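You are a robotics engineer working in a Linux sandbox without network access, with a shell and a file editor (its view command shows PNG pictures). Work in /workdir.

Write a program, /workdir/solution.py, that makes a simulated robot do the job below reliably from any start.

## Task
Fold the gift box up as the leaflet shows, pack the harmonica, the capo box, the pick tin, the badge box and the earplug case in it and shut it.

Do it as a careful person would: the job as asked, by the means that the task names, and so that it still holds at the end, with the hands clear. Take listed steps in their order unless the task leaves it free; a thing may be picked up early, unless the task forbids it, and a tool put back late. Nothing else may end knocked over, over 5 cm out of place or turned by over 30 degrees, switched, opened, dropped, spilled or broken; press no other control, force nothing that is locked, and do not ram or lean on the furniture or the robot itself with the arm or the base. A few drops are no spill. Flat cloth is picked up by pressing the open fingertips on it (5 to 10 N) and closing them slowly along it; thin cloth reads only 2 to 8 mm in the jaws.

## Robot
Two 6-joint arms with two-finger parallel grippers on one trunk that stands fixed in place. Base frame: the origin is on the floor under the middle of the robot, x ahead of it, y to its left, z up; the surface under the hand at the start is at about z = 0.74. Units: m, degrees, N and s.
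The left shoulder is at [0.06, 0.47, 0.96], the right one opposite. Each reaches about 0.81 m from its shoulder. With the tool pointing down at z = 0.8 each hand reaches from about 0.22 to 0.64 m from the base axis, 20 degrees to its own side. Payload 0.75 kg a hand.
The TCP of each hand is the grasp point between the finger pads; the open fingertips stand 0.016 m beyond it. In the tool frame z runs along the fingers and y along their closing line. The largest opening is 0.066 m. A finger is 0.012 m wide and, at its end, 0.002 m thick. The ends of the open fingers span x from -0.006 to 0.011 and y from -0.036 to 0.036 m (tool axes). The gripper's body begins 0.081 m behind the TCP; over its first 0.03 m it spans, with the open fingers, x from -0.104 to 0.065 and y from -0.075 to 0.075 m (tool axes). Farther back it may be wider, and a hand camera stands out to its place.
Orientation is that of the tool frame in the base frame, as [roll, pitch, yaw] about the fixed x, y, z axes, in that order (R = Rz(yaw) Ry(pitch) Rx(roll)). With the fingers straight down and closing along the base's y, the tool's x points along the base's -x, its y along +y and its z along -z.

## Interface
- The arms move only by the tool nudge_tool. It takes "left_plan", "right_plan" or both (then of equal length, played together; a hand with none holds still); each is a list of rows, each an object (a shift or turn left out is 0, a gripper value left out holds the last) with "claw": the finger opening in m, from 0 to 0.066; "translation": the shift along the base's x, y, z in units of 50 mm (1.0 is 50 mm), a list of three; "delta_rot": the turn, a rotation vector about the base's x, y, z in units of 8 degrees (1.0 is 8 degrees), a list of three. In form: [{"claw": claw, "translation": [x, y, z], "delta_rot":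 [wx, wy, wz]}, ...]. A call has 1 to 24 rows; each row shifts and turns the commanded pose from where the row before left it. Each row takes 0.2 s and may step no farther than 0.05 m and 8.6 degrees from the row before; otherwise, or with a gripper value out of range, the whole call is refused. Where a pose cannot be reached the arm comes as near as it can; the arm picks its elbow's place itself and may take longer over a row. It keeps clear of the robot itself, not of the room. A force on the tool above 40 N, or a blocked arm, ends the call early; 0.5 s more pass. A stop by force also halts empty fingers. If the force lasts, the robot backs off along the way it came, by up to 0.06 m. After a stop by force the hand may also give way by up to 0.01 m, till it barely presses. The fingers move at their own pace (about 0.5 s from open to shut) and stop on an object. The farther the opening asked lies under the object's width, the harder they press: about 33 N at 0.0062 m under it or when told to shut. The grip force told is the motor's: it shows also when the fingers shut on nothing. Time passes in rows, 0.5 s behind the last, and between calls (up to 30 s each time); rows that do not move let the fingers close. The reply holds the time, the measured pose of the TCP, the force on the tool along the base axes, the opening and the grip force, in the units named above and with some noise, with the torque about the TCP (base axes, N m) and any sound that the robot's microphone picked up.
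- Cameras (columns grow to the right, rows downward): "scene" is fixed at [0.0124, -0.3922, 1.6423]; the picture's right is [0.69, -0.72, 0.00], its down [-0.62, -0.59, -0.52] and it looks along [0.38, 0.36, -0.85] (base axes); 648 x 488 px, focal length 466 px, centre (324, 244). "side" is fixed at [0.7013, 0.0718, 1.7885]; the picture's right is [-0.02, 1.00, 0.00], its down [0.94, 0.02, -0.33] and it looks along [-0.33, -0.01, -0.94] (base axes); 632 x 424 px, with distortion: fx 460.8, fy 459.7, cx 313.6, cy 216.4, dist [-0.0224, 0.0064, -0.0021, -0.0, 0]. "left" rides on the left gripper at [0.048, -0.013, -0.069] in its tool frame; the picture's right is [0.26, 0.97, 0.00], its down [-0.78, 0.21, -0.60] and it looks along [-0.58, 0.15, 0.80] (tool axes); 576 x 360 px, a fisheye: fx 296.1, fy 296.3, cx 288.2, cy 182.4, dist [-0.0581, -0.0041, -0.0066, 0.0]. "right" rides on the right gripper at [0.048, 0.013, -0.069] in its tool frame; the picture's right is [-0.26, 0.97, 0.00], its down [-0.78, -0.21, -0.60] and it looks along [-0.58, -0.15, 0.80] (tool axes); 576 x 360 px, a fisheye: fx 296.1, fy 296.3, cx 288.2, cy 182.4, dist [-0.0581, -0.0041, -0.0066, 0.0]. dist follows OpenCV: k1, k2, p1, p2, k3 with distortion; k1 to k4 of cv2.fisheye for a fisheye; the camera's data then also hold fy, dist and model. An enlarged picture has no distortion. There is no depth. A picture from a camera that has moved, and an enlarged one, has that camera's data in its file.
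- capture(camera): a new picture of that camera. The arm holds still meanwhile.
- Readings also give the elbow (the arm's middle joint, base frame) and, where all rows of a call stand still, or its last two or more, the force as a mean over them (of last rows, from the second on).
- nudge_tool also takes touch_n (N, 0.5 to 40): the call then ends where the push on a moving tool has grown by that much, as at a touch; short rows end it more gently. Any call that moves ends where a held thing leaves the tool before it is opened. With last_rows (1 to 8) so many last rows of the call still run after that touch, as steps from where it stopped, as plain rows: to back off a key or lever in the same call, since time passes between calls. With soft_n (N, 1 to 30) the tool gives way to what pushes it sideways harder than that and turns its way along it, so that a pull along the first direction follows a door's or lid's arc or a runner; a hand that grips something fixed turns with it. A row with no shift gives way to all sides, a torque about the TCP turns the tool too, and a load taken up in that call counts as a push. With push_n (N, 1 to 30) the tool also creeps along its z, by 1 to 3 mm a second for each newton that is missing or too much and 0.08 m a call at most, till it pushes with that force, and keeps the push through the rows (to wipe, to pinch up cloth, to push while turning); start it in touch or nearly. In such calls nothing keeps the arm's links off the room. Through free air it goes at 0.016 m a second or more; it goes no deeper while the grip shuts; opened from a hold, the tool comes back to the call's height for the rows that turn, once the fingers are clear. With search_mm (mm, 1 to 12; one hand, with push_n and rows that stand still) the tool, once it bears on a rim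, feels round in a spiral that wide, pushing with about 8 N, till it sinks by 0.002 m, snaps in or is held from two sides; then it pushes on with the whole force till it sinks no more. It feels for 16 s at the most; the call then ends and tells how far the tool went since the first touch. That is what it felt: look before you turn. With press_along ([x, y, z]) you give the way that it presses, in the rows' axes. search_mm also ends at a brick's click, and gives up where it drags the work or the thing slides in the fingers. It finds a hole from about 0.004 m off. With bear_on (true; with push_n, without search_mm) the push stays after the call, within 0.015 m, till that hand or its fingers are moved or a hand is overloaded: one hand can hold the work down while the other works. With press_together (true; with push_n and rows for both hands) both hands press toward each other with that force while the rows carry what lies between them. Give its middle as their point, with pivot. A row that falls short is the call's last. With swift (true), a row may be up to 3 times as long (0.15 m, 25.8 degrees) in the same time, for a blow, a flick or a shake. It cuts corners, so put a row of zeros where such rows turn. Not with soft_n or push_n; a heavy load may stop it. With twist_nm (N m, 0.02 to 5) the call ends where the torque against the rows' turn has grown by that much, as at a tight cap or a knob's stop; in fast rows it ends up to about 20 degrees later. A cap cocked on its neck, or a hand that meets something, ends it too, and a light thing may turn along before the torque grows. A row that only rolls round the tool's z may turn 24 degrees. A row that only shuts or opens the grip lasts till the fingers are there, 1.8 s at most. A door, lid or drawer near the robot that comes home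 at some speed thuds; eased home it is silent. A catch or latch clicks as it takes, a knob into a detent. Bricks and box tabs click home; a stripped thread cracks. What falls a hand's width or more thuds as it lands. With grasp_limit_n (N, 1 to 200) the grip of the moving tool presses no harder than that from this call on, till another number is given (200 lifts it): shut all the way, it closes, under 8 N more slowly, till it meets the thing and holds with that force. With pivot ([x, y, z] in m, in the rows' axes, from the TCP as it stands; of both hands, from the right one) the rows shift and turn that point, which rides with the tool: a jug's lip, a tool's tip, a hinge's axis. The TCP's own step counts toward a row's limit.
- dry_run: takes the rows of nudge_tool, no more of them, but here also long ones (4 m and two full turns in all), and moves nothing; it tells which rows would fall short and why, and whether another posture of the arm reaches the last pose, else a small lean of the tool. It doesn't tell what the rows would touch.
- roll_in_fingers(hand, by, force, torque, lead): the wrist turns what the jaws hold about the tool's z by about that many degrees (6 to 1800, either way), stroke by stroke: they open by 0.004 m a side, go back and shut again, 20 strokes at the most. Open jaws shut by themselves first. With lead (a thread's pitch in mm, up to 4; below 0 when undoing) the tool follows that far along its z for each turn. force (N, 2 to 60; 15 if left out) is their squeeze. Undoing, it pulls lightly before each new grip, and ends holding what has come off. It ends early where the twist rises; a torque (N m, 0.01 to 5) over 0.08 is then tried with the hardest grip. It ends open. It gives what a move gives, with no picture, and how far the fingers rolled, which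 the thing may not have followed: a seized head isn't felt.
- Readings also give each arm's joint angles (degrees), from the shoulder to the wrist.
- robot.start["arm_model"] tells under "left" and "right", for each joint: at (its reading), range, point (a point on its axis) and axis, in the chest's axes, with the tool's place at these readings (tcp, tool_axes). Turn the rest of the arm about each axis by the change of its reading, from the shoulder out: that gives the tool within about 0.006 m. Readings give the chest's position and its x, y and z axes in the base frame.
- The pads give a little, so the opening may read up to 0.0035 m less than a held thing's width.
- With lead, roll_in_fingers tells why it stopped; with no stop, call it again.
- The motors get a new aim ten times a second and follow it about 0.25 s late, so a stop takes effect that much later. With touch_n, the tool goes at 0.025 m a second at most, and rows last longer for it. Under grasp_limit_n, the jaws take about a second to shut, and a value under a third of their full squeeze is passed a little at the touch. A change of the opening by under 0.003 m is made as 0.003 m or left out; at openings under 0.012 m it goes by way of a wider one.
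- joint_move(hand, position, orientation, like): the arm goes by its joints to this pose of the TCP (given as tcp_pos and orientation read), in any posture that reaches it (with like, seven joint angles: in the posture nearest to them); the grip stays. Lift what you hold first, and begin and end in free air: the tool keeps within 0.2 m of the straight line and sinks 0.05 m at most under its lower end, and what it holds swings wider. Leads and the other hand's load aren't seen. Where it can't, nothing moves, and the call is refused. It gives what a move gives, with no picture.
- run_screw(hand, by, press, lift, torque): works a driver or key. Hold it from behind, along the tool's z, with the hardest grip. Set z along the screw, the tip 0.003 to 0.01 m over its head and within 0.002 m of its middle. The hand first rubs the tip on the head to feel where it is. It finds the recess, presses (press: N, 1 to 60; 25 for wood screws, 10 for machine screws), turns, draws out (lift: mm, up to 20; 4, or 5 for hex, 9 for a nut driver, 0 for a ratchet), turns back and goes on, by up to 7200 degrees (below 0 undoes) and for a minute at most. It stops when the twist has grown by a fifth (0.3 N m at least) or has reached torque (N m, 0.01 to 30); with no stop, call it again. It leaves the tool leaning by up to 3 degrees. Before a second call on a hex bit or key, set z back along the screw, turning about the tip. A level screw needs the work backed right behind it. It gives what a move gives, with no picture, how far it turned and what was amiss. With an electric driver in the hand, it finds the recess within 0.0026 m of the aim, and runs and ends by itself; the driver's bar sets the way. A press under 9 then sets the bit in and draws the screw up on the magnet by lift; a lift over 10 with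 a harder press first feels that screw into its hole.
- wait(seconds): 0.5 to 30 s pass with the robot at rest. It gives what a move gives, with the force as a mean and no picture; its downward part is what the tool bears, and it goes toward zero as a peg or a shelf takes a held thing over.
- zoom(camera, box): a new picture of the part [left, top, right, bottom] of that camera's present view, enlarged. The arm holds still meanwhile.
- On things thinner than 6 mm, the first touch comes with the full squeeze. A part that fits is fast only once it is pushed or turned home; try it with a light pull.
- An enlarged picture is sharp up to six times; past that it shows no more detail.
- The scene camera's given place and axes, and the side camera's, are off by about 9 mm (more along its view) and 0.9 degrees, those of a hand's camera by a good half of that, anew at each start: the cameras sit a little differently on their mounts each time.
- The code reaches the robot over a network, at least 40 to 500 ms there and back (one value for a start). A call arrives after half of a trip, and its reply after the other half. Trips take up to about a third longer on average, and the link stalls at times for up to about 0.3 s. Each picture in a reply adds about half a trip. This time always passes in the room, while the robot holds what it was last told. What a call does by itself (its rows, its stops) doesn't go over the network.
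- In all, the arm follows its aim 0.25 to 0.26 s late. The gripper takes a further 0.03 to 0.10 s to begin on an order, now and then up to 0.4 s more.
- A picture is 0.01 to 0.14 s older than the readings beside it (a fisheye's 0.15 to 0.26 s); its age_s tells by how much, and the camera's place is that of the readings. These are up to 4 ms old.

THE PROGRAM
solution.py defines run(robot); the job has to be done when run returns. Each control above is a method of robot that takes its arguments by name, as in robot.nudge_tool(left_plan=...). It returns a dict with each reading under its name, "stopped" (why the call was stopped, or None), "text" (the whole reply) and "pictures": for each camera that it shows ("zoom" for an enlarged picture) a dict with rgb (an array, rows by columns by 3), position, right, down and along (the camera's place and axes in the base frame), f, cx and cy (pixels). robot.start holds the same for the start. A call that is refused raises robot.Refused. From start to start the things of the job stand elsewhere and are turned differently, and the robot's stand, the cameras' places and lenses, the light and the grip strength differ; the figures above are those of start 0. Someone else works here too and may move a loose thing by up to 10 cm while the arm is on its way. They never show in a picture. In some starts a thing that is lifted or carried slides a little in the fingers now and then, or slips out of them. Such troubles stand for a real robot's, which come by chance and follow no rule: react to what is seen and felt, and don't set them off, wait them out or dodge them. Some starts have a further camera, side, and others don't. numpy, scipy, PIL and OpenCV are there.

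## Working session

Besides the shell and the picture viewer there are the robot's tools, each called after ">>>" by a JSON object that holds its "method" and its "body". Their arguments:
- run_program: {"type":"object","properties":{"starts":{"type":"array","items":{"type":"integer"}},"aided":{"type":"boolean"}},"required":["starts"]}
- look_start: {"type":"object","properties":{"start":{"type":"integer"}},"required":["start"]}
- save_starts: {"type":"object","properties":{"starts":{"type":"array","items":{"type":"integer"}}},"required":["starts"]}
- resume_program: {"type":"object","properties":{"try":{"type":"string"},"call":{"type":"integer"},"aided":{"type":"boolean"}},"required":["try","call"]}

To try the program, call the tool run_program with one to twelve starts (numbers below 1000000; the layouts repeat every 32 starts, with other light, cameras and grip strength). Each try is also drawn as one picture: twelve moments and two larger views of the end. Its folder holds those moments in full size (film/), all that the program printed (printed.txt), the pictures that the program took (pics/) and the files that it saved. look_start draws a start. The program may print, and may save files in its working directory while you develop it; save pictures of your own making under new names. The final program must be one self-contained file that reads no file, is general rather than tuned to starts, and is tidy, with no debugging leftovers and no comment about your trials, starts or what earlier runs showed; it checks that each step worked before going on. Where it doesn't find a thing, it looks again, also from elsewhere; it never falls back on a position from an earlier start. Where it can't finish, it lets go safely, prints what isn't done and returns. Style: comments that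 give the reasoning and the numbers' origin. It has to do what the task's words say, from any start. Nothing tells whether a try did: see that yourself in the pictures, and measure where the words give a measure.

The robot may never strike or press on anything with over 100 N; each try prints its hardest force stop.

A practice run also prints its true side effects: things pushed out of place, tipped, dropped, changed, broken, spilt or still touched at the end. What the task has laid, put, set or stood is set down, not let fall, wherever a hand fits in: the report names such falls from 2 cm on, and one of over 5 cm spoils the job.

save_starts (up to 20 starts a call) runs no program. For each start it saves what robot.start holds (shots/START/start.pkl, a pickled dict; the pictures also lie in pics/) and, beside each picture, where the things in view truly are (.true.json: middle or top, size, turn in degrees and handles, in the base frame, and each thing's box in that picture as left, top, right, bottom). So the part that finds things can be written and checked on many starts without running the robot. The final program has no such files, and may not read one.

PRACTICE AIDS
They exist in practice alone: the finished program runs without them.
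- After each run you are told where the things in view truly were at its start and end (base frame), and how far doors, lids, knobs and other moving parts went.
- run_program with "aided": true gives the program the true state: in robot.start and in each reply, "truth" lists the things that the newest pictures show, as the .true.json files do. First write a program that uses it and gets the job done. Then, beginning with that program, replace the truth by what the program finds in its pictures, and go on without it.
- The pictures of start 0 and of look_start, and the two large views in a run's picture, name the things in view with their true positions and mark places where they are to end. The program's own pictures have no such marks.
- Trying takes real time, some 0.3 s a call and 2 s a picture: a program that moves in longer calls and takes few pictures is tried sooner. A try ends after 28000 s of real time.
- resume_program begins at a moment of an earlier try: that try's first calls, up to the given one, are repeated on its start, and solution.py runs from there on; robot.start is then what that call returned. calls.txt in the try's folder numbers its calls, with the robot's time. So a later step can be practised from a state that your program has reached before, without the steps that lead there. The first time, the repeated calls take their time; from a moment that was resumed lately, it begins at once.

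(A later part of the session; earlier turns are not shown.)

```bash
cd /workdir && cat src/f_folds.py
```

```text
# ----------------------------------------------------------------------------------------------------------- folding

# The way the front wall rolls over: the angles of its three creases, and how far down the inner wall the finger is.
ROLL = [(50, 8, 55, 28), (64, 12, 61, 29), (74, 15, 66, 31), (80, 20, 72, 33), (83, 26, 82, 34), (84, 33, 93, 36),
        (85, 42, 106, 39), (86, 52, 118, 42), (88, 60, 119, 42)]
YIELDS, KEEPS = 14, 0.66  # a crease that is held bent keeps this share of its bend beyond 14 degrees


class Folder(Bench):
    """The single folds."""

    def on_panel(self, name, flat, angles):
        """Where a point of the flat blank (mm) lies at these crease angles, and the panel's axes there."""
        frame = Box(angle=angles).frames()[name]
        return apply(frame, np.divide(flat, 1e3)) * 1e3, frame[:3, :3]

    def bent(self, arm, y, name, least, also=()):
        self.look(arm, y, name, *also)
        return self.box.angle[name] >= least

    def crease(self, arm, name, pin, out, width, top, tilt=0, slightly=False):
        """Raises a panel that lies flat, `out` from the pin. One fingertip pins the card just inside the crease. The
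        other slides in over the table to the panel's edge and lifts it as the hand leans. After each stroke the panel
        stays higher (about 11, 28 and 58 degrees), till the finger gets under it and the jaws nearly close on it."""
        pin, out = pin + UP * 2.5, np.array(out)
        spread, stance, least = min(width + 13, OPEN), np.zeros(2), 28 if slightly else 45
        # How high the outer tip is set over the table (mm): it has to catch the 3 mm edge, but if it bears on the table
        # the pin slips. The joints' play decides between the two, so the tries vary it.
        hovers = cycle((0.2, -0.1, 0.6, -0.4, 1))

        def at(lean, gap, height=0):
            (c, s), (upright, aside) = cos_sin(lean), cos_sin(tilt)
            along = (out * s - UP * c) * upright + (0, aside, 0)
            x = np.cross(out * c + UP * s, along)
            return self.tips(pin + UP * (height + 5 * abs(aside)), along, x * np.sign(x @ top), -out, gap)

        def lean_to(gap, *leans, **more):
            """Turns about the pinning fingertip; each lean comes with its degrees a row. The jaws follow if they open."""
            stages = [stance.copy()]
            for lean, step in leans:
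                count = int(max(abs(stages[-1] - (lean, gap)) / (step, 10))) + 1
                stages += list(np.linspace(stages[-1], (lean, gap), count + 1)[1:])
            claw = [opening for _, opening in stages[:-2]] + [gap] if gap == spread > stance[1] else None
            stance[:] = lean, gap
            arm.contact = apply(inverse(at(*stance)), self.point(pin))
            self.line(arm, *(at(*stage) for stage in stages[1:]), step=1, angle=90, claw=claw, **more)

        def heights():
            """Of the pin and of the outer tip as read, in mm."""
            T = arm.now()
            return T[2, 3] * 1e3 + np.array([-1, 1]) * T[2, 1] * np.sign(T[:3, 1] @ self.vector(out)) * spread / 2

        def land():
            self.go(arm, at(1, spread, 28), spread)
            self.locate(arm)
            self.line(arm, at(1, spread, 7), step=0.006, free=True)
            arm.contact = apply(inverse(arm.goal()), self.point(pin))
            self.line(arm, at(1, spread), step=0.004)
            self.push(arm, 15)
            stance[:] = 1, spread
            if self.box.angle[name] < 8:
                # The hand's lean is known only to a degree, so each tip feels for its own level.
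                card = heights()[0]
                lean_to(spread, (-6.5, 2), force=-8 * UP)  # the lean itself adds the other 7 N
                drop = card - heights()[1] - next(hovers)
                for _ in range(3):
                    wrong = np.degrees((drop + np.diff(heights())[0]) / spread)
                    if abs(wrong) > 0.2:
                        lean_to(spread, (stance[0] - wrong, 1), force=-15 * UP)

        def strokes():
            for _ in range(5):
                flat = self.box.angle[name] < 8
                self.claw(arm, width - 13 if flat or slightly else 0, limit=8)  # more than 8 N would buckle the panel
                lean_to(arm.gap, (stance[0], 1))
                if arm.gap > 6:
                    lean_to(arm.gap, *([(18, 1.5), (29, 2)] if flat else [(18, 3), (42 if slightly else 45, 3)]))
                if arm.gap < (width - 10 if flat else 1.2):
                    return  # the finger has slipped over the edge
                self.box.angle[name] = 11 if flat else 58 if arm.gap < 25 else self.box.angle[name] + 5
                if arm.gap < 30:
                    lean_to(arm.gap, (10, 5), force=-3 * UP)
                else:  # jaws that went on closing would draw the eased pin into the crease
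                    self.move(arm, [arm.aim] * 2, claw=arm.gap + 3, force=-3 * UP)
                lean_to(spread, (1, 5))
                if self.box.angle[name] >= least:
                    return
                self.push(arm, 15, rows=2)

        def action():
            land()
            strokes()
            self.line(arm, pose(UP * 0.008) @ arm.goal(), step=0.003, force=np.zeros(3))
            self.rise(arm, 0.07)

        def raised():  # seen from aside, a flat panel and a steep one look much alike, so what was felt has a say
            felt = self.box.angle[name]
            self.look(arm, np.clip(pin[1] - 70 if arm is self.front else pin[1] + 20, -150, 240), name)
            if abs(self.box.angle[name] - felt) > 28:
                self.box.angle[name] = felt
            return self.box.angle[name] >= least

        self.attempt(f'raise the {name}', arm, action, raised, tries=9)

    def overbend(self, arm, name, hinge, out, width, along, top, rest, lead=22, also=()):
        """Lays a raised panel over inward with one open fingertip and keeps it there, so that it springs back to the
        angle `rest`. Card gives way slowly, so the hand runs ahead of it by `lead` degrees at most, some 12 N."""
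        out, radius, most = np.array(out), width - 8, YIELDS + rest / KEEPS

        def at(angle, off=0):
            c, s = cos_sin(angle)
            place = hinge + out * (radius * c + 1.5 * s + off) + UP * (1.5 + radius * s - 1.5 * c)
            return self.tips(place, along, top, out, OPEN)

        def reached():
            tip = self.local(arm.now()[:3, 3]) + out * OPEN / 2 - hinge
            return heading((tip @ out, tip[2] - 1.5)) + np.degrees(1.5 / radius)

        def action():
            nonlocal most
            aim = min(most - 8, 140)  # beyond 140 degrees a side's ears rub on the card
            self.go(arm, at(min(self.box.angle[name], 90) - 5, 20), OPEN)
            self.settle(arm)
            self.line(arm, *map(at, np.linspace(90, aim, 6)), step=0.008)
            for _ in range(9):
                if reached() > most - 2:
                    break
                aim = min(aim + most - reached(), max(aim, reached() + lead), 178)
                self.line(arm, at(aim), step=0.003)
                self.wait(4)
            self.wait(18)
            most = reached()
            self.line(arm, *map(at, np.linspace(aim, rest, 5)[1:]), at(rest, 16), step=0.012)
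            self.rise(arm)
            self.box.angle[name] = rest

        def stands():
            nonlocal most, lead
            done = self.bent(arm, -130 if arm is self.front else 240, name, rest - 6, also)
            most, lead = min(most + (rest - self.box.angle[name]) / KEEPS, 168), lead + 2
            return done

        self.attempt(f'stand the {name} up', arm, action, stands)

    def front_ear(self, side):
        """Grips an ear low down and swings it round its crease, far enough for it to stay across the front."""
        arm, name = self.front, WHICH[side] + 'front ear'

        def at(angle):
            place, axes = self.on_panel(name, (117 * side, -121, 1.5), {WHICH[side] + 'side': 88, name: angle})
            along = self.outward(arm, place, 12)
            return self.tips(place, along - axes[:, 2] * (along @ axes[:, 2]), side * axes[:, 1])

        def action():
            start = np.clip(self.box.angle[name], -15, 70)
            self.go(arm, at(start), OPEN)
            self.claw(arm, 0)
            if arm.gap < 1:
                raise Trouble('the ear is not between the fingers')
            self.line(arm, *map(at, np.arange(145, start, -7)[::-1]), angle=8)
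            self.wait(8)
            self.line(arm, *map(at, np.linspace(145, 105, 4)), step=0.02)
            self.line(arm, *map(at, (95, 85, 78)), step=0.02, claw=12)
            self.claw(arm, 30)
            self.rise(arm, 0.06)
            self.box.angle[name] = 84

        self.attempt(f'fold the {name} in', arm, action, lambda: self.bent(arm, -130, name, 68, also=['inner']))

    def lift_front(self):
        """Bends the front wall up by the inner wall's edge. A crease is stiffest the first time, so a mere push on the
        inner wall would only curl that further."""
        arm, inner = self.front, self.box.angle['inner']

        def at(front, back=0):
            c, s = cos_sin(np.clip(90 - front - inner, 12, 45))
            place = self.on_panel('inner', (0, -175, 1.5), {'front': front, 'inner': inner})[0]
            return self.tips(place + back * np.array([0, -s, c]), (0, s, -c), AWAY)

        start = self.box.angle['front']
        self.go(arm, at(start, 24), 30)
        self.line(arm, at(start), step=0.008, free=True)
        self.claw(arm, 0, limit=25)
        if arm.gap < 1:
            raise Trouble('the inner wall is not between the fingers')
        self.line(arm, *map(at, np.linspace(start, 62, 20)[1:]))
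        self.wait(8)
        self.line(arm, *map(at, np.linspace(62, 32, 6)[1:]))
        self.claw(arm, 30)
        self.line(arm, at(32, 35))
        self.box.angle.update(front=34, inner=inner - 4)

    def roll(self):
        """Rolls the front wall over the ears. One finger curls the inner wall over while the other backs the front
        wall, till the two walls are pinched together."""
        arm = self.front

        def face(front, top, inner, down):
            angles = {'front': front, 'top': top, 'inner': inner}
            if front + top + inner >= 70:
                return self.on_panel('inner', (0, -136.4 - down, 0), angles)[0]
            c, s = cos_sin(70)  # a wall that still lies low rests with its edge on the leaning finger
            return self.on_panel('inner', (0, -188.4, 0), angles)[0] - (52 - down) * np.array([0, -c, s])

        def at(place, lean, gap):
            c, s = cos_sin(lean)
            return self.tips(place, (0, s, -c), AWAY, (0, c, s), gap)

        def follow(stages):
            goals, openings = [], []
            for stage in stages:
                place = face(*stage)
                lean = np.clip(heading((place[1] + 81, place[2] - 30)), 0, 45)
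                backing = -81 - 2 * max(80 - stage[0], 0) - 3 * (lean > 10) if lean > 0 else -79
                openings.append(min((place[1] - backing) / cos_sin(lean)[0], OPEN))
                goals.append(at(place, lean, openings[-1]))
            try:
                self.line(arm, *goals, step=1, angle=90, claw=openings[:1] + openings[:-1])  # the fingers lead the arm
            except Trouble as trouble:
                if 'held thing left' not in str(trouble):  # the card only slid along a finger
                    raise

        names = 'front', 'top', 'inner'
        now = (*(self.box.angle[name] for name in names), 28)
        stages = [now] + [stage for stage in ROLL if sum(stage[:3]) > sum(now[:3])]
        c, s = cos_sin(sum(now[:3]))
        self.go(arm, at(face(*now) + 26 * np.array([0, -s, max(-c, 0)]), 45, OPEN), OPEN)
        self.line(arm, at(face(*now) + 5 * np.array([0, -s, max(-c, 0)]), 45, OPEN), step=0.008, free=True)
        for stage, following in zip(stages, stages[1:]):
            for name, angle in zip(names, following):  # where it springs back to unless the tabs catch
                self.box.angle[name] = max(self.box.angle[name], KEEPS * (angle - YIELDS))
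            follow(np.linspace(stage, following, 9 if stage is now else 5)[1:])
        self.line(arm, self.tips((0, -73, 16), DOWN, AWAY), claw=6)
        for _ in range(3):
            if arm.gap < 14:
                break
            # The tabs are caught on the floor. A pinch low down has more leverage, and a slight lift frees them.
            self.claw(arm, arm.gap + 5)
            self.line(arm, self.tips((0, -73, 6), DOWN, AWAY), step=0.004)
            self.claw(arm, 0)
            self.line(arm, self.tips((0, -73, 20), DOWN, AWAY), step=0.003)
        if not 6 < arm.gap < 14:
            raise Trouble('the two walls are not pinched together')

    def press_home(self):
        """The rear hand presses on the roll while the front hand squeezes and eases it, which walks the two tabs down
        into their slots; each clicks. A firmer push then seats the roll, so that the flap will have room behind it."""
        front, rear = self.front, self.rear

        def at(offset):
            return self.tips(spot + offset, (0.6, -0.42, -1), TO_FRONT)

        clicks = self.clicks
        self.line(front, self.tips((3, -73, 12), (-0.25, 0, -1), AWAY), angle=4)  # makes room for the other gripper
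        self.rise(rear, 0.08)
        spot = np.array([-65, self.local(front.now()[:3, 3])[1] + 3, 59])
        self.move(rear, rear.swing(at((-35, 120, 45))), free=True)  # the wrist turns well clear of the other gripper
        try:
            self.line(rear, at((-10, 20, 30)), free=True)
            self.line(rear, at((0, 0, 8)), step=0.01, free=True)
            self.settle(rear)
            self.line(rear, at((0, 0, 0)), step=0.004)
            rear.contact = np.zeros(3)
            self.push(rear, 28, rows=8)
            for squeeze in range(10):
                self.claw(front, 0)
                self.claw(front, 13)
                if self.clicks >= clicks + 2:
                    self.box.angle.update(front=90, top=90, inner=90)
                    break
                if squeeze == 3:
                    self.push(rear, 33)
            for newtons, seconds in ((31, 5), (34, 14)):
                self.push(rear, newtons)
                self.wait(seconds)
        finally:
            self.rise(rear, 0.01)
            self.line(rear, at((-30, 60, 60)), at((-35, 120, 60)))

    def back_ear(self, side):
        """Pushes a back ear round with the shut fingertips."""
        arm, name = self.rear, WHICH[side] + 'back ear'
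        hinge = np.array([96.5 * side, 73.3, 38])
        along, top = self.outward(arm, hinge, 27 if side == FAR else 15), (-0.3, 1, 0) if side == FAR else TO_FRONT
        axes = self.box.T[:3, :3].T @ self.tips(hinge, along, top)[:3, :3]
        ends = np.array([finger_point(finger, True, back, 0, edge)  # what of the fingers is below the ear's top
                         for finger, back, edge in product((1, -1), (0, 16), (1, -1))]) @ axes.T

        def at(angle, off=0):
            c, s = cos_sin(angle)
            normal = np.array([side * c, s, 0])
            foremost = ends[(ends @ normal).argmin()] * (1, 1, 0)
            return self.tips(hinge + 36 * np.array([-side * s, c, 0]) + normal * (1.5 + off) - foremost, along, top)

        def action():
            start = self.box.angle[name]
            self.go(arm, at(start, 12), 0)
            self.line(arm, *map(at, np.arange(148, start, -12)[::-1]), step=0.012)
            self.wait(20)
            self.line(arm, *map(at, np.linspace(148, 90, 5)), at(90, 10), step=0.015)
            self.rise(arm, 0.05)
            self.box.angle[name] = 90

        self.attempt(f'fold the {name} in', arm, action, lambda: self.bent(arm, 130, name, 62))

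    def lift_lid(self):
        """Bends the back wall up by the near wing, so that a hand can get under the lid."""
        arm = self.rear

        def at(angle, up=0):
            (place, axes), (c, s) = self.on_panel('lid', (-91.8, 192, 24 + up), {'back': angle}), cos_sin(38)
            return self.tips(place, axes @ (0, -s, -c), axes @ TO_FRONT)

        start = self.box.angle['back']
        self.go(arm, at(start), 30)
        self.claw(arm, 0, limit=20)
        if arm.gap < 1:
            raise Trouble('the wing is not between the fingers')
        self.line(arm, *map(at, np.linspace(start, 54, 12)[1:]))
        self.wait(8)
        self.line(arm, *map(at, np.linspace(54, 30, 6)[1:]))
        self.claw(arm, 30)
        self.line(arm, at(30, 45))
        self.box.angle['back'] = 24

    def on_lid(self, back, lid, up, off=0):
        """The shut fingertips on the lid's outer face, `up` mm from its crease."""
        lean = np.interp(back + lid, [25, 55, 90, 180], [50, 62, 62, 38])
        (c, s), corner = cos_sin(lean), 5 * abs(cos_sin(back + lid + lean - 90)[0])
        place = self.on_panel('lid', (0, 129.6 + up, -corner - off), {'back': back, 'lid': lid})[0]
        return self.tips(place, (0, -s, -c), (0, -c, s))

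    def get_behind_lid(self):
        first = self.on_lid(self.box.angle['back'], self.box.angle['lid'], 125, 28)
        self.go(self.rear, pose(self.vector((0, 0.05, 0))) @ first, 0, height=0.2)
        self.line(self.rear, first, step=0.02, free=True)

    def raise_back(self):
        """Stands the back wall up. The fingers slide down the lid meanwhile, so that its own crease stays open."""
        self.get_behind_lid()
        for stage in ((38, 5, 125, 10), (50, 10, 105), (65, 8, 65), (80, 5, 30), (90, 5, 12, -3)):
            if stage[0] > self.box.angle['back']:
                self.line(self.rear, self.on_lid(*stage), step=0.015)
        self.wait(10)
        self.line(self.rear, *(self.on_lid(*stage) for stage in ((80, 5, 30), (65, 5, 55), (50, 5, 80, 5),
                                                                 (45, 5, 80, 25), (45, 5, 125, 40))), step=0.02)
        self.line(self.rear, pose(self.vector((0, 0.05, 0))) @ self.rear.goal())
        self.box.angle['back'] = 50

    def close_lid(self):
        """The rear hand swings the lid over. The flap would land on the front wall, so the front hand's fingers stand
        there as a shoehorn. From then on the rear hand goes only straight down, since it would drag the light box."""
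        front, rear, bias = self.front, self.rear, 0

        def horn(y, z):
            c, s = cos_sin(25)
            return self.tips((0, y - 2, z), (0, s, -c), AWAY)

        def lower(angle):
            nonlocal bias  # the lid's push and the joints' friction keep the hand a few millimetres high
            (c, s), (run, rise) = cos_sin(50), cos_sin(angle)
            goal = self.tips((0, -32, 57.6 + (108.5 * run + 1.5) / rise), (0, -s, -c), (0, -c, s))
            for _ in range(2):
                self.line(rear, pose(UP * bias) @ goal, step=0.006)
                high = rear.now()[2, 3] - goal[2, 3]
                if high < 0.002 or bias - high < -0.015:
                    break
                bias -= high

        self.hold(front, (0, -73, 54), (0, 1, -1), 12)
        self.get_behind_lid()
        back, lid = self.box.angle['back'] - 5, self.box.angle['lid'] + 5
        self.box.angle.update(back=85, lid=55)  # about where the lid comes to rest if it is let go early
        self.line(rear, *(self.on_lid(angle, lid, 85) for angle in np.r_[back:90:8, 90]))
        self.line(rear, *(self.on_lid(90, angle, 85) for angle in np.r_[min(lid + 5, 50):53:6, 57]))
        self.line(rear, self.on_lid(90, 55, 128), step=0.01)
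        lower(58)
        self.rise(front, 0.002)
        self.line(front, self.tips((0, -120, 70), (0, 1, -1), AWAY))
        lower(66)
        self.move(front, front.swing(horn(-115, 82)), free=True)
        for y, z in ((-85, 72), (-70, 63), (-61, 61)):
            self.line(front, horn(y, z), step=0.005)
        for angle, y in ((71, -62), (76, -64), (79, -66)):
            lower(angle)
            self.line(front, horn(y, 61))
        self.line(front, horn(-130, 85), step=0.012)
        lower(85)
        self.wait(10)
        self.box.angle.update(back=87, lid=88, flap=90)
        self.rise(rear, 0.06)
        self.park(rear)

    def press_seam(self, newtons):
        """One fingertip on the lid and one on the front wall press the lid flush and no farther."""
        arm = self.front
        self.go(arm, self.tips((0, -61, 72), DOWN, AWAY), 24)
        self.line(arm, self.tips((0, -61, 56), DOWN, AWAY), step=0.003)
        arm.contact = np.zeros(3)
        self.push(arm, newtons)
        self.wait(25)
        self.rise(arm)
```

```bash
cd /workdir && cat src/g_carry.py src/h_job.py
```

```text
# -------------------------------------------------------------------------------------------------- moving the things

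GRIP_HEIGHT = 0.007  # the fingers touch with their ends, so this holds a thing about at its middle
GRIP = 12  # N: ample for 100 g, and light enough for a carton
FOUND = 0.52  # a true match scores over 0.55 and a false one under 0.47


class Carrier(Folder):
    """Finding the things, and carrying them."""

    def __init__(self, robot):
        super().__init__(robot)
        self.things, self.fallen = {}, set()
        self.taken = np.zeros(CELLS.shape[:2], bool)  # where the box and the hands need the table

    def nearest_arm(self, xy):
        return self.arms['left' if xy[1] > 0.02 * self.box.T[1, 1] else 'right']

    def view_of(self, arm, xy, distance):
        """A picture of a spot on the table from this far behind the fingertips."""
        target = np.r_[xy, TABLE + 0.01]
        leans = (pose(target, pointing(heading(target - SHOULDER[arm.hand]), lean)) for lean in range(0, 41, 5))
        poses = (self.lifted([T @ pose((0.2 * distance + 0.02, 0, -distance))])[0] for T in leans)
        self.park(self.other(arm))
        self.go(arm, next((T for T in poses if arm.stretch(T) < EASY_STRETCH), self.parked(arm)), OPEN)
        picture = self.view(arm)
        self.note_table(picture)
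        if abs(self.local(target)).max() < 100:
            self.locate(arm, picture=picture)
        return picture

    def spot(self, picture, name, xy, radius, enough=FOUND):
        """Looks for a thing around a spot and notes where it is."""
        thing, quality = find_thing(picture, name, np.linalg.norm(CELLS - xy, axis=2) < radius,
                                    tumbled=name in self.fallen)
        if quality > enough:
            self.things[name] = thing
        return quality > enough

    def survey(self, *names):
        """Looks over the table till all these things are found. The views overlap where the fingers hide a part."""
        missing = set(names)
        for x, y in ((0.45, 0.38), (0.27, 0.28), (0.58, 0.36), (0.27, 0.42), (0.38, 0.48), (0.5, 0.2), (0.28, 0.1)):
            for side in (-1, 1):
                if missing:
                    xy = np.array([x, y * side])
                    picture = self.view_of(self.nearest_arm(xy), xy, 0.22)
                    missing -= {name for name in missing if self.spot(picture, name, xy, 0.3)}
        if missing:
            raise Trouble(f'cannot find the {" or the ".join(sorted(missing))}')

    def seek(self, name):
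        """Finds a thing from close by. It may have been moved or have slipped, so the search widens."""
        for _ in range(4):
            xy = self.things[name].xy
            arm = self.nearest_arm(xy)
            if self.spot(self.view_of(arm, xy, 0.08), name, xy, 0.09):
                if np.linalg.norm(self.things[name].xy - xy) < 0.03:
                    return
            elif not self.spot(self.view_of(arm, xy, 0.2), name, xy, 0.25):
                self.survey(name)
        raise Trouble(f'cannot make out the {name}')

    def strain(self, arm, T, gap, name):
        """What speaks against a pose of the hand: a long reach, a wrist near its limit, a touch on anything known,
        and its body over what is not bare table, since something tall may stand there."""
        q = arm.joints(T)
        if q is None or arm.stretch(T) > EASY_STRETCH + 0.012:
            return np.inf
        points = apply(T, gripper(gap))
        room = min(self.box.clearance(points), apply(T, BODY)[:, 2].min() - TABLE - 0.03,
                   (points[:, ::2] - PLATFORM).max(1).min() - 0.015,
                   *(thing.clearance(points) for thing in self.things.values() if thing.name != name))
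        return (1e3 * max(arm.stretch(T) - EASY_STRETCH + 0.02, 0) + 5e3 * max(0.003 - room, 0)
                + 0.6 * (self.wood[cells(apply(T, BODY))] < 0).sum()
                + 0.03 * abs(q[5]) + 0.5 * max(abs(q[5]) - 140, 0) + 0.5 * max(20 - abs(q[4]), 0))

    def plan(self, arm, thing, places):
        """The least strained way to grip a thing across its width and set it on one of the places (pose, cost). The
        hand may lean along the thing, the same at both ends, and come a little askew, as the jaws square it up."""
        spins = range(0, 360, 15) if thing.round else (0, 180)
        skews = (0,) if thing.round else (0, -12, 12)
        best = (np.inf, None, None, None)
        for lean in range(-30, 41, 10):
            def hand(T, spin):
                return T @ pose(UP * GRIP_HEIGHT, pointing(spin, lean))

            picks = [(self.strain(arm, T, min(thing.size[1] + 22, OPEN), thing.name) + abs(skew), T)
                     for spin, skew in product(spins, skews) for T in [hand(thing.T, spin + skew)]]
            puts = [(self.strain(arm, T, thing.size[1] + 8, thing.name) + cost, T, place)
                    for (place, cost), spin in product(places, spins) for T in [hand(place, spin)]]
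            if puts:
                pick, put = (min(options, key=lambda option: option[0]) for options in (picks, puts))
                best = min(best, (pick[0] + put[0] + 0.2 * abs(lean), pick[1], *put[1:]), key=lambda option: option[0])
        return best

    def carry(self, arm, thing, pick, put, place, into_box):
        """Picks a thing up, carries it low and sets it down."""
        width = thing.size[1]
        self.park(self.other(arm))
        self.go(arm, pose(UP * 0.025) @ pick, min(width + 22, OPEN), height=0.05)
        self.settle(arm)
        self.line(arm, pick, step=0.008, free=True)
        self.settle(arm)
        self.claw(arm, 0, limit=GRIP)
        if not width - 5 < arm.gap < width + 3:
            raise Trouble(f'the {thing.name} is not between the fingers')
        try:
            self.go(arm, self.lifted([put], 0.045)[0], height=0.045)
            before = self.box.T
            if into_box and self.locate(arm):
                put, place = (self.box.T @ inverse(before) @ T for T in (put, place))
            self.line(arm, pose(UP * 0.012) @ put, step=0.012, free=True)
            self.settle(arm)
            self.line(arm, put, step=0.004)
            if arm.gap < width - 5:
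                raise Trouble(f'the {thing.name} has slipped out')
        except Trouble:
            self.wait(1)
            if arm.gap < width - 5:
                self.fallen.add(thing.name)
                self.things[thing.name] = thing.moved(*arm.now()[:2, 3], thing.yaw)
            else:
                self.go(arm, pick, height=0.045)  # back to where it came from, rather than letting it fall
            raise
        self.claw(arm, width + 8)
        self.things[thing.name] = thing.moved(*place[:2, 3], heading(place[:, 0]))
        self.line(arm, self.lifted([put], 0.05)[0], step=0.012)

    def pull(self, arm, thing):
        """Hooks the shut fingertips behind a thing that is too far to grip, and draws it some 8 cm nearer."""
        azimuth = heading(thing.xy - SHOULDER[arm.hand][:2])
        away = np.r_[cos_sin(azimuth), 0]
        behind = min(thing.size[:2] / 2e3 / (abs(away @ thing.T[:3, :2]) + 1e-6)) + 0.022

        def at(distance):
            poses = [pose(apply(thing.T, UP * 0.009) + away * distance, pointing(azimuth, lean)) for lean in range(0, 46, 3)]
            return next((T for T in poses if arm.stretch(T) < EASY_STRETCH), poses[-1])

        self.go(arm, pose(UP * 0.025) @ at(behind), 0)
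        self.settle(arm)
        self.line(arm, *map(at, behind - np.linspace(0, 0.09, 4)), step=0.008)
        self.rise(arm)
        self.things[thing.name] = thing.moved(*thing.xy - 0.075 * away[:2], thing.yaw)

    def free_spots(self, thing):
        """The nearest spots of bare table where a thing, lying along x, is out of the way and easy to grip."""
        others = painted([other.outline() for other in self.things.values() if other.name != thing.name], 4)
        bare = (cv2.blur(self.wood, (7, 7)) > 0) | painted([thing.outline()], 14)
        fits = np.ones(CELLS.shape[:2], bool)
        for free, room in ((bare, (30, 30)), (~others, (24, 56)), (~self.taken, (12, 12))):
            kernel = np.ones(((thing.size[:2] + room) / GRID / 1e3).astype('i'), np.uint8)
            fits &= cv2.erode(free.astype(np.uint8), kernel) > 0
        spots = CELLS[::10, ::10][fits[::10, ::10]]
        spots = spots[(spots[:, 0] > 0.3) & (np.linalg.norm(abs(spots) - SHOULDER['left'][:2], axis=1) < 0.54)]
        distances = np.linalg.norm(spots - thing.xy, axis=1)
        return [(pose(UP * 0.001) @ on_table(*spots[i], 0), 100 * distances[i]) for i in distances.argsort()[:6]]

    def bring(self, name, there, places_in_box=None):
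        """Moves a thing till it is seen to be there: into the box if one grip serves both ends, else to a free spot."""
        for _ in range(10):
            try:
                self.seek(name)
                thing = self.things[name]
                if there(thing):
                    return
                arm = self.nearest_arm(thing.xy)
                direct = self.plan(arm, thing, places_in_box(thing) if places_in_box else [])
                plan = direct if direct[0] < 90 else self.plan(arm, thing, self.free_spots(thing))
                if plan[0] < 150:
                    self.carry(arm, thing, *plan[1:], into_box=plan is direct)
                else:
                    self.pull(arm, thing)
            except Trouble as trouble:
                print(f'move the {name}: {trouble}')
                for arm in self.at_work(self.front, self.rear):
                    self.back_off(arm)
        raise Trouble(f'could not move the {name}')
# ------------------------------------------------------------------------------------------------------------ the job

# Where each thing lies in the box, with its length along x (mm), and how far the hand leans toward the lid to keep the
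# wedge of its fingers off the nearest wall. This leaves a finger's room between them, and room for wings and flap.
PLACES = {'harmonica': (-29, -42, 15), 'capo box': (-36, 42, -13), 'pick tin': (49, 31, -6),
          'badge box': (-30, -2, 0), 'earplug case': (56, -27, 6)}
# The table that the hands sweep around the box while they fold it (mm).
ELBOW_ROOM = symmetric([(55, -345), (55, -200), (200, -150), (200, 265), (110, 345), (45, 380)])


class Job(Carrier):
    """The steps of the job."""

    def station(self, x=0.395, y=-0.06):
        """The box square to the robot. At the default place both arms reach all that they have to fold."""
        side = np.sign(self.box.T[1, 1])
        return pose(UP * (self.box.T[2, 3] - TABLE)) @ Box.lying(x, y * side, 90 - 90 * side).T

    def find_all(self):
        self.find_box()
        self.calibrate_arms()
        self.survey(*THINGS)
        # To raise a near panel, a finger has to stand on the table 0.156 m this side of the box's middle. The blank
        # may hide the table's edge in places, so the nearer readings count. The platform needs 0.415 m in any case.
        bare = cv2.blur(self.wood, (5, 15))[:, abs(CELLS[0, :, 1]) < 0.35] > 0.5
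        edge = np.percentile(CELLS[bare.argmax(0)[bare.any(0)], 0, 0], 25)
        self.outer = self.station(np.clip(edge + 0.172, 0.415, 0.455))

    def make_room(self):
        sweep = [Box(blend(self.box.T, self.outer, share)) for share in np.linspace(0, 1, 12)]
        self.taken = painted([outline for box in sweep for outline in box.outlines()], 15) | painted(
            [apply(T, np.c_[ELBOW_ROOM, np.zeros(len(ELBOW_ROOM))] / 1e3) for T in (self.outer, self.station(0.36))])

        def clear(thing):
            return not (painted([thing.outline()]) & self.taken).any()

        for name in THINGS:
            if not clear(self.things[name]):
                self.bring(name, clear)
        self.park(self.rear)
        self.look(self.front, -130)

    def raise_sides(self):
        front, rear = self.front, self.rear
        self.slide(self.outer, front)
        self.crease(front, 'near side', (-90, -40, 0), (-1, 0, 0), 53, TO_LID, tilt=8)
        self.slide(self.station(0.34), front)
        self.crease(front, 'far side', (90, -40, 0), AWAY, 53, TO_LID, tilt=8)
        # The inner wall's edge is lifted a little now, while a finger can still pin the card: the roll starts under it.
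        # The pin stands in the middle of the 7 mm strip between the two walls, or the wrong crease would bend.
        self.crease(front, 'inner', (0, -133.4, 0), TO_FRONT, 52, AWAY, slightly=True)
        self.slide(self.station(), front)
        self.hold(rear, (0, 100, 0), (0, -0.6, -1), 20)
        for side in (NEAR, FAR):
            ears = [WHICH[side] + 'front ear', WHICH[side] + 'back ear']
            self.box.angle.update(dict.fromkeys(ears, -22))  # they meet the card as the side goes over, and bend back
            self.overbend(front, WHICH[side] + 'side', (96.5 * side, -15, 0), (side, 0, 0), 53, (0, 0.15, -1), TO_FRONT,
                          93, lead=16 + 6 * side, also=ears)  # the arm is softer at the far side

    def fold_front_ears(self):
        self.front_ear(NEAR)
        self.front_ear(FAR)

    def roll_front_wall(self):
        def action():
            if self.box.angle['front'] < 18:
                self.hold(self.rear, (5, -40, 0), (0.15, -0.8, -1), 24)
                self.look(self.front, -170, 'inner')
                self.lift_front()
            self.hold(self.rear, (0, 62, 0), (0, -0.6, -1), 20)
            # Seen from behind, the wall stands out against the table.
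            self.look(self.front, -110, 'front', 'inner', *(['top'] if self.box.angle['top'] else []), top=TO_FRONT)
            if self.box.angle['front'] < 18:
                return
            try:
                self.roll()
                self.press_home()
            finally:
                if self.box.angle['front'] < 90:
                    self.claw(self.front, OPEN)  # or the springing wall would cling to the fingers and lift the box
                    self.rise(self.front, 0.08)

        self.attempt('lock the front wall', self.front, action, lambda: self.box.angle['front'] == 90, tries=5)
        for side in (NEAR, FAR):
            self.box.angle.update({WHICH[side] + 'side': 90, WHICH[side] + 'front ear': 90})

    def fold_back_ears(self):
        front = self.front
        self.line(front, self.tips((-5, -71, 12), (0, 0.09, -1), AWAY), angle=4)  # it holds the box by the roll
        self.claw(front, 0)
        front.contact = np.zeros(3)
        self.push(front, 10)
        self.look(self.rear, 130, 'near back ear', 'far back ear')
        self.back_ear(NEAR)
        self.back_ear(FAR)
        self.push(front, 0)
        self.claw(front, 30)
        self.rise(front, 0.07)
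        self.park(front)

    def fold_wings_and_flap(self):
        """These need the table under the lid, so they are creased before the back wall goes up."""
        rear = self.rear
        self.slide(self.outer, rear)
        self.crease(rear, 'near wing', (-85.3, 217, 0), (-1, 0, 0), 45, TO_FRONT)
        self.slide(self.station(), rear)
        self.crease(rear, 'far wing', (85.3, 217, 0), AWAY, 45, TO_FRONT)
        self.crease(rear, 'flap', (0, 266.2, 0), TO_LID, 45, AWAY)
        self.slide(self.station(), rear)
        self.hold(self.front, (0, 33, 0), (0, 0.22, -1), 20)
        for side in (NEAR, FAR):
            self.overbend(rear, WHICH[side] + 'wing', (91.8 * side, 215, 0), (side, 0, 0), 45, (0, -0.1, -1), TO_FRONT, 92)
        # The flap is left short of square: its spring against the front wall is what keeps the lid shut.
        self.overbend(rear, 'flap', (0, 272.7, 0), TO_LID, 45, (0.1, 0, -1), AWAY, 72)

    def raise_back_wall(self):
        def action():
            self.hold(self.front, (25, -15, 0), (0, 0.25, -1), 20)
            if self.box.angle['back'] < 18:
                self.lift_lid()
            self.raise_back()
            self.rise(self.front, 0.07)

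        def raised():
            self.park(self.rear)
            return self.bent(self.front, -100, 'back', 35, also=['lid'])

        self.slide(self.station(0.38, 0), self.rear)  # where both hands reach into it
        self.attempt('raise the back wall', self.rear, action, raised)

    def pack(self, name):
        x, y, lean = PLACES[name]

        def places(thing):
            flat = pose(self.point((x, y, CARD + 1)), turn(UP * heading(self.vector(AWAY))))
            axis = np.cross(UP, self.vector(TO_LID))
            return [(pose(UP * thing.size[1] / 2e3 * abs(cos_sin(angle)[1])) @ about(flat[:3, 3], axis * angle) @ flat,
                     0.3 * abs(angle - lean)) for angle in (lean - 6, lean, lean + 6)]

        def inside(thing):
            corners = self.local(thing.outline())
            return abs(corners[:, 0]).max() < 89 and -61 < corners[:, 1].min() and corners[:, 1].max() < 70

        self.bring(name, inside, places)

    def shut(self):
        forces = iter((12, 20, 26, 26))  # more force pushes a wing past a thing that is in its way

        def opening():  # from the near side, the lid's edges stand out against the table
            self.park(self.rear)
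            place = np.array([-130, 5, 140])
            self.go(self.front, self.tips(place, self.outward(self.front, place, 8), AWAY), OPEN)
            if not self.locate(self.front, 'back', 'lid'):
                self.look(self.front, -130, 'back', 'lid')
            return 180 - self.box.angle['back'] - self.box.angle['lid']

        def action():
            if self.box.angle['back'] + self.box.angle['lid'] < 166:  # the flap is not in yet
                self.close_lid()
                if opening() > 14:
                    return
            self.press_seam(next(forces))

        self.park(self.rear)
        self.look(self.front, -100, 'back', 'lid')
        self.attempt('shut the lid', self.rear, action, lambda: opening() < 3, tries=4)
        self.park(self.front)

    def steps(self):
        return [('find the box and the things', self.find_all), ('make room', self.make_room),
                ('raise the sides', self.raise_sides), ('fold the front ears in', self.fold_front_ears),
                ('roll the front wall over', self.roll_front_wall), ('fold the back ears in', self.fold_back_ears),
                ('fold the wings and the flap', self.fold_wings_and_flap), ('raise the back wall', self.raise_back_wall),
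                *((f'pack the {name}', lambda name=name: self.pack(name)) for name in THINGS), ('shut the box', self.shut)]


def run(robot):
    job = Job(robot)
    steps = job.steps()
    for i, (what, step) in enumerate(steps):
        try:
            step()
        except Trouble as trouble:
            print(f'Stopped: {trouble}. Not done: {"; ".join(what for what, _ in steps[i:])}.')
            for arm in job.arms.values():
                job.back_off(arm)
            return
    print('The box is folded, packed and shut.')
```

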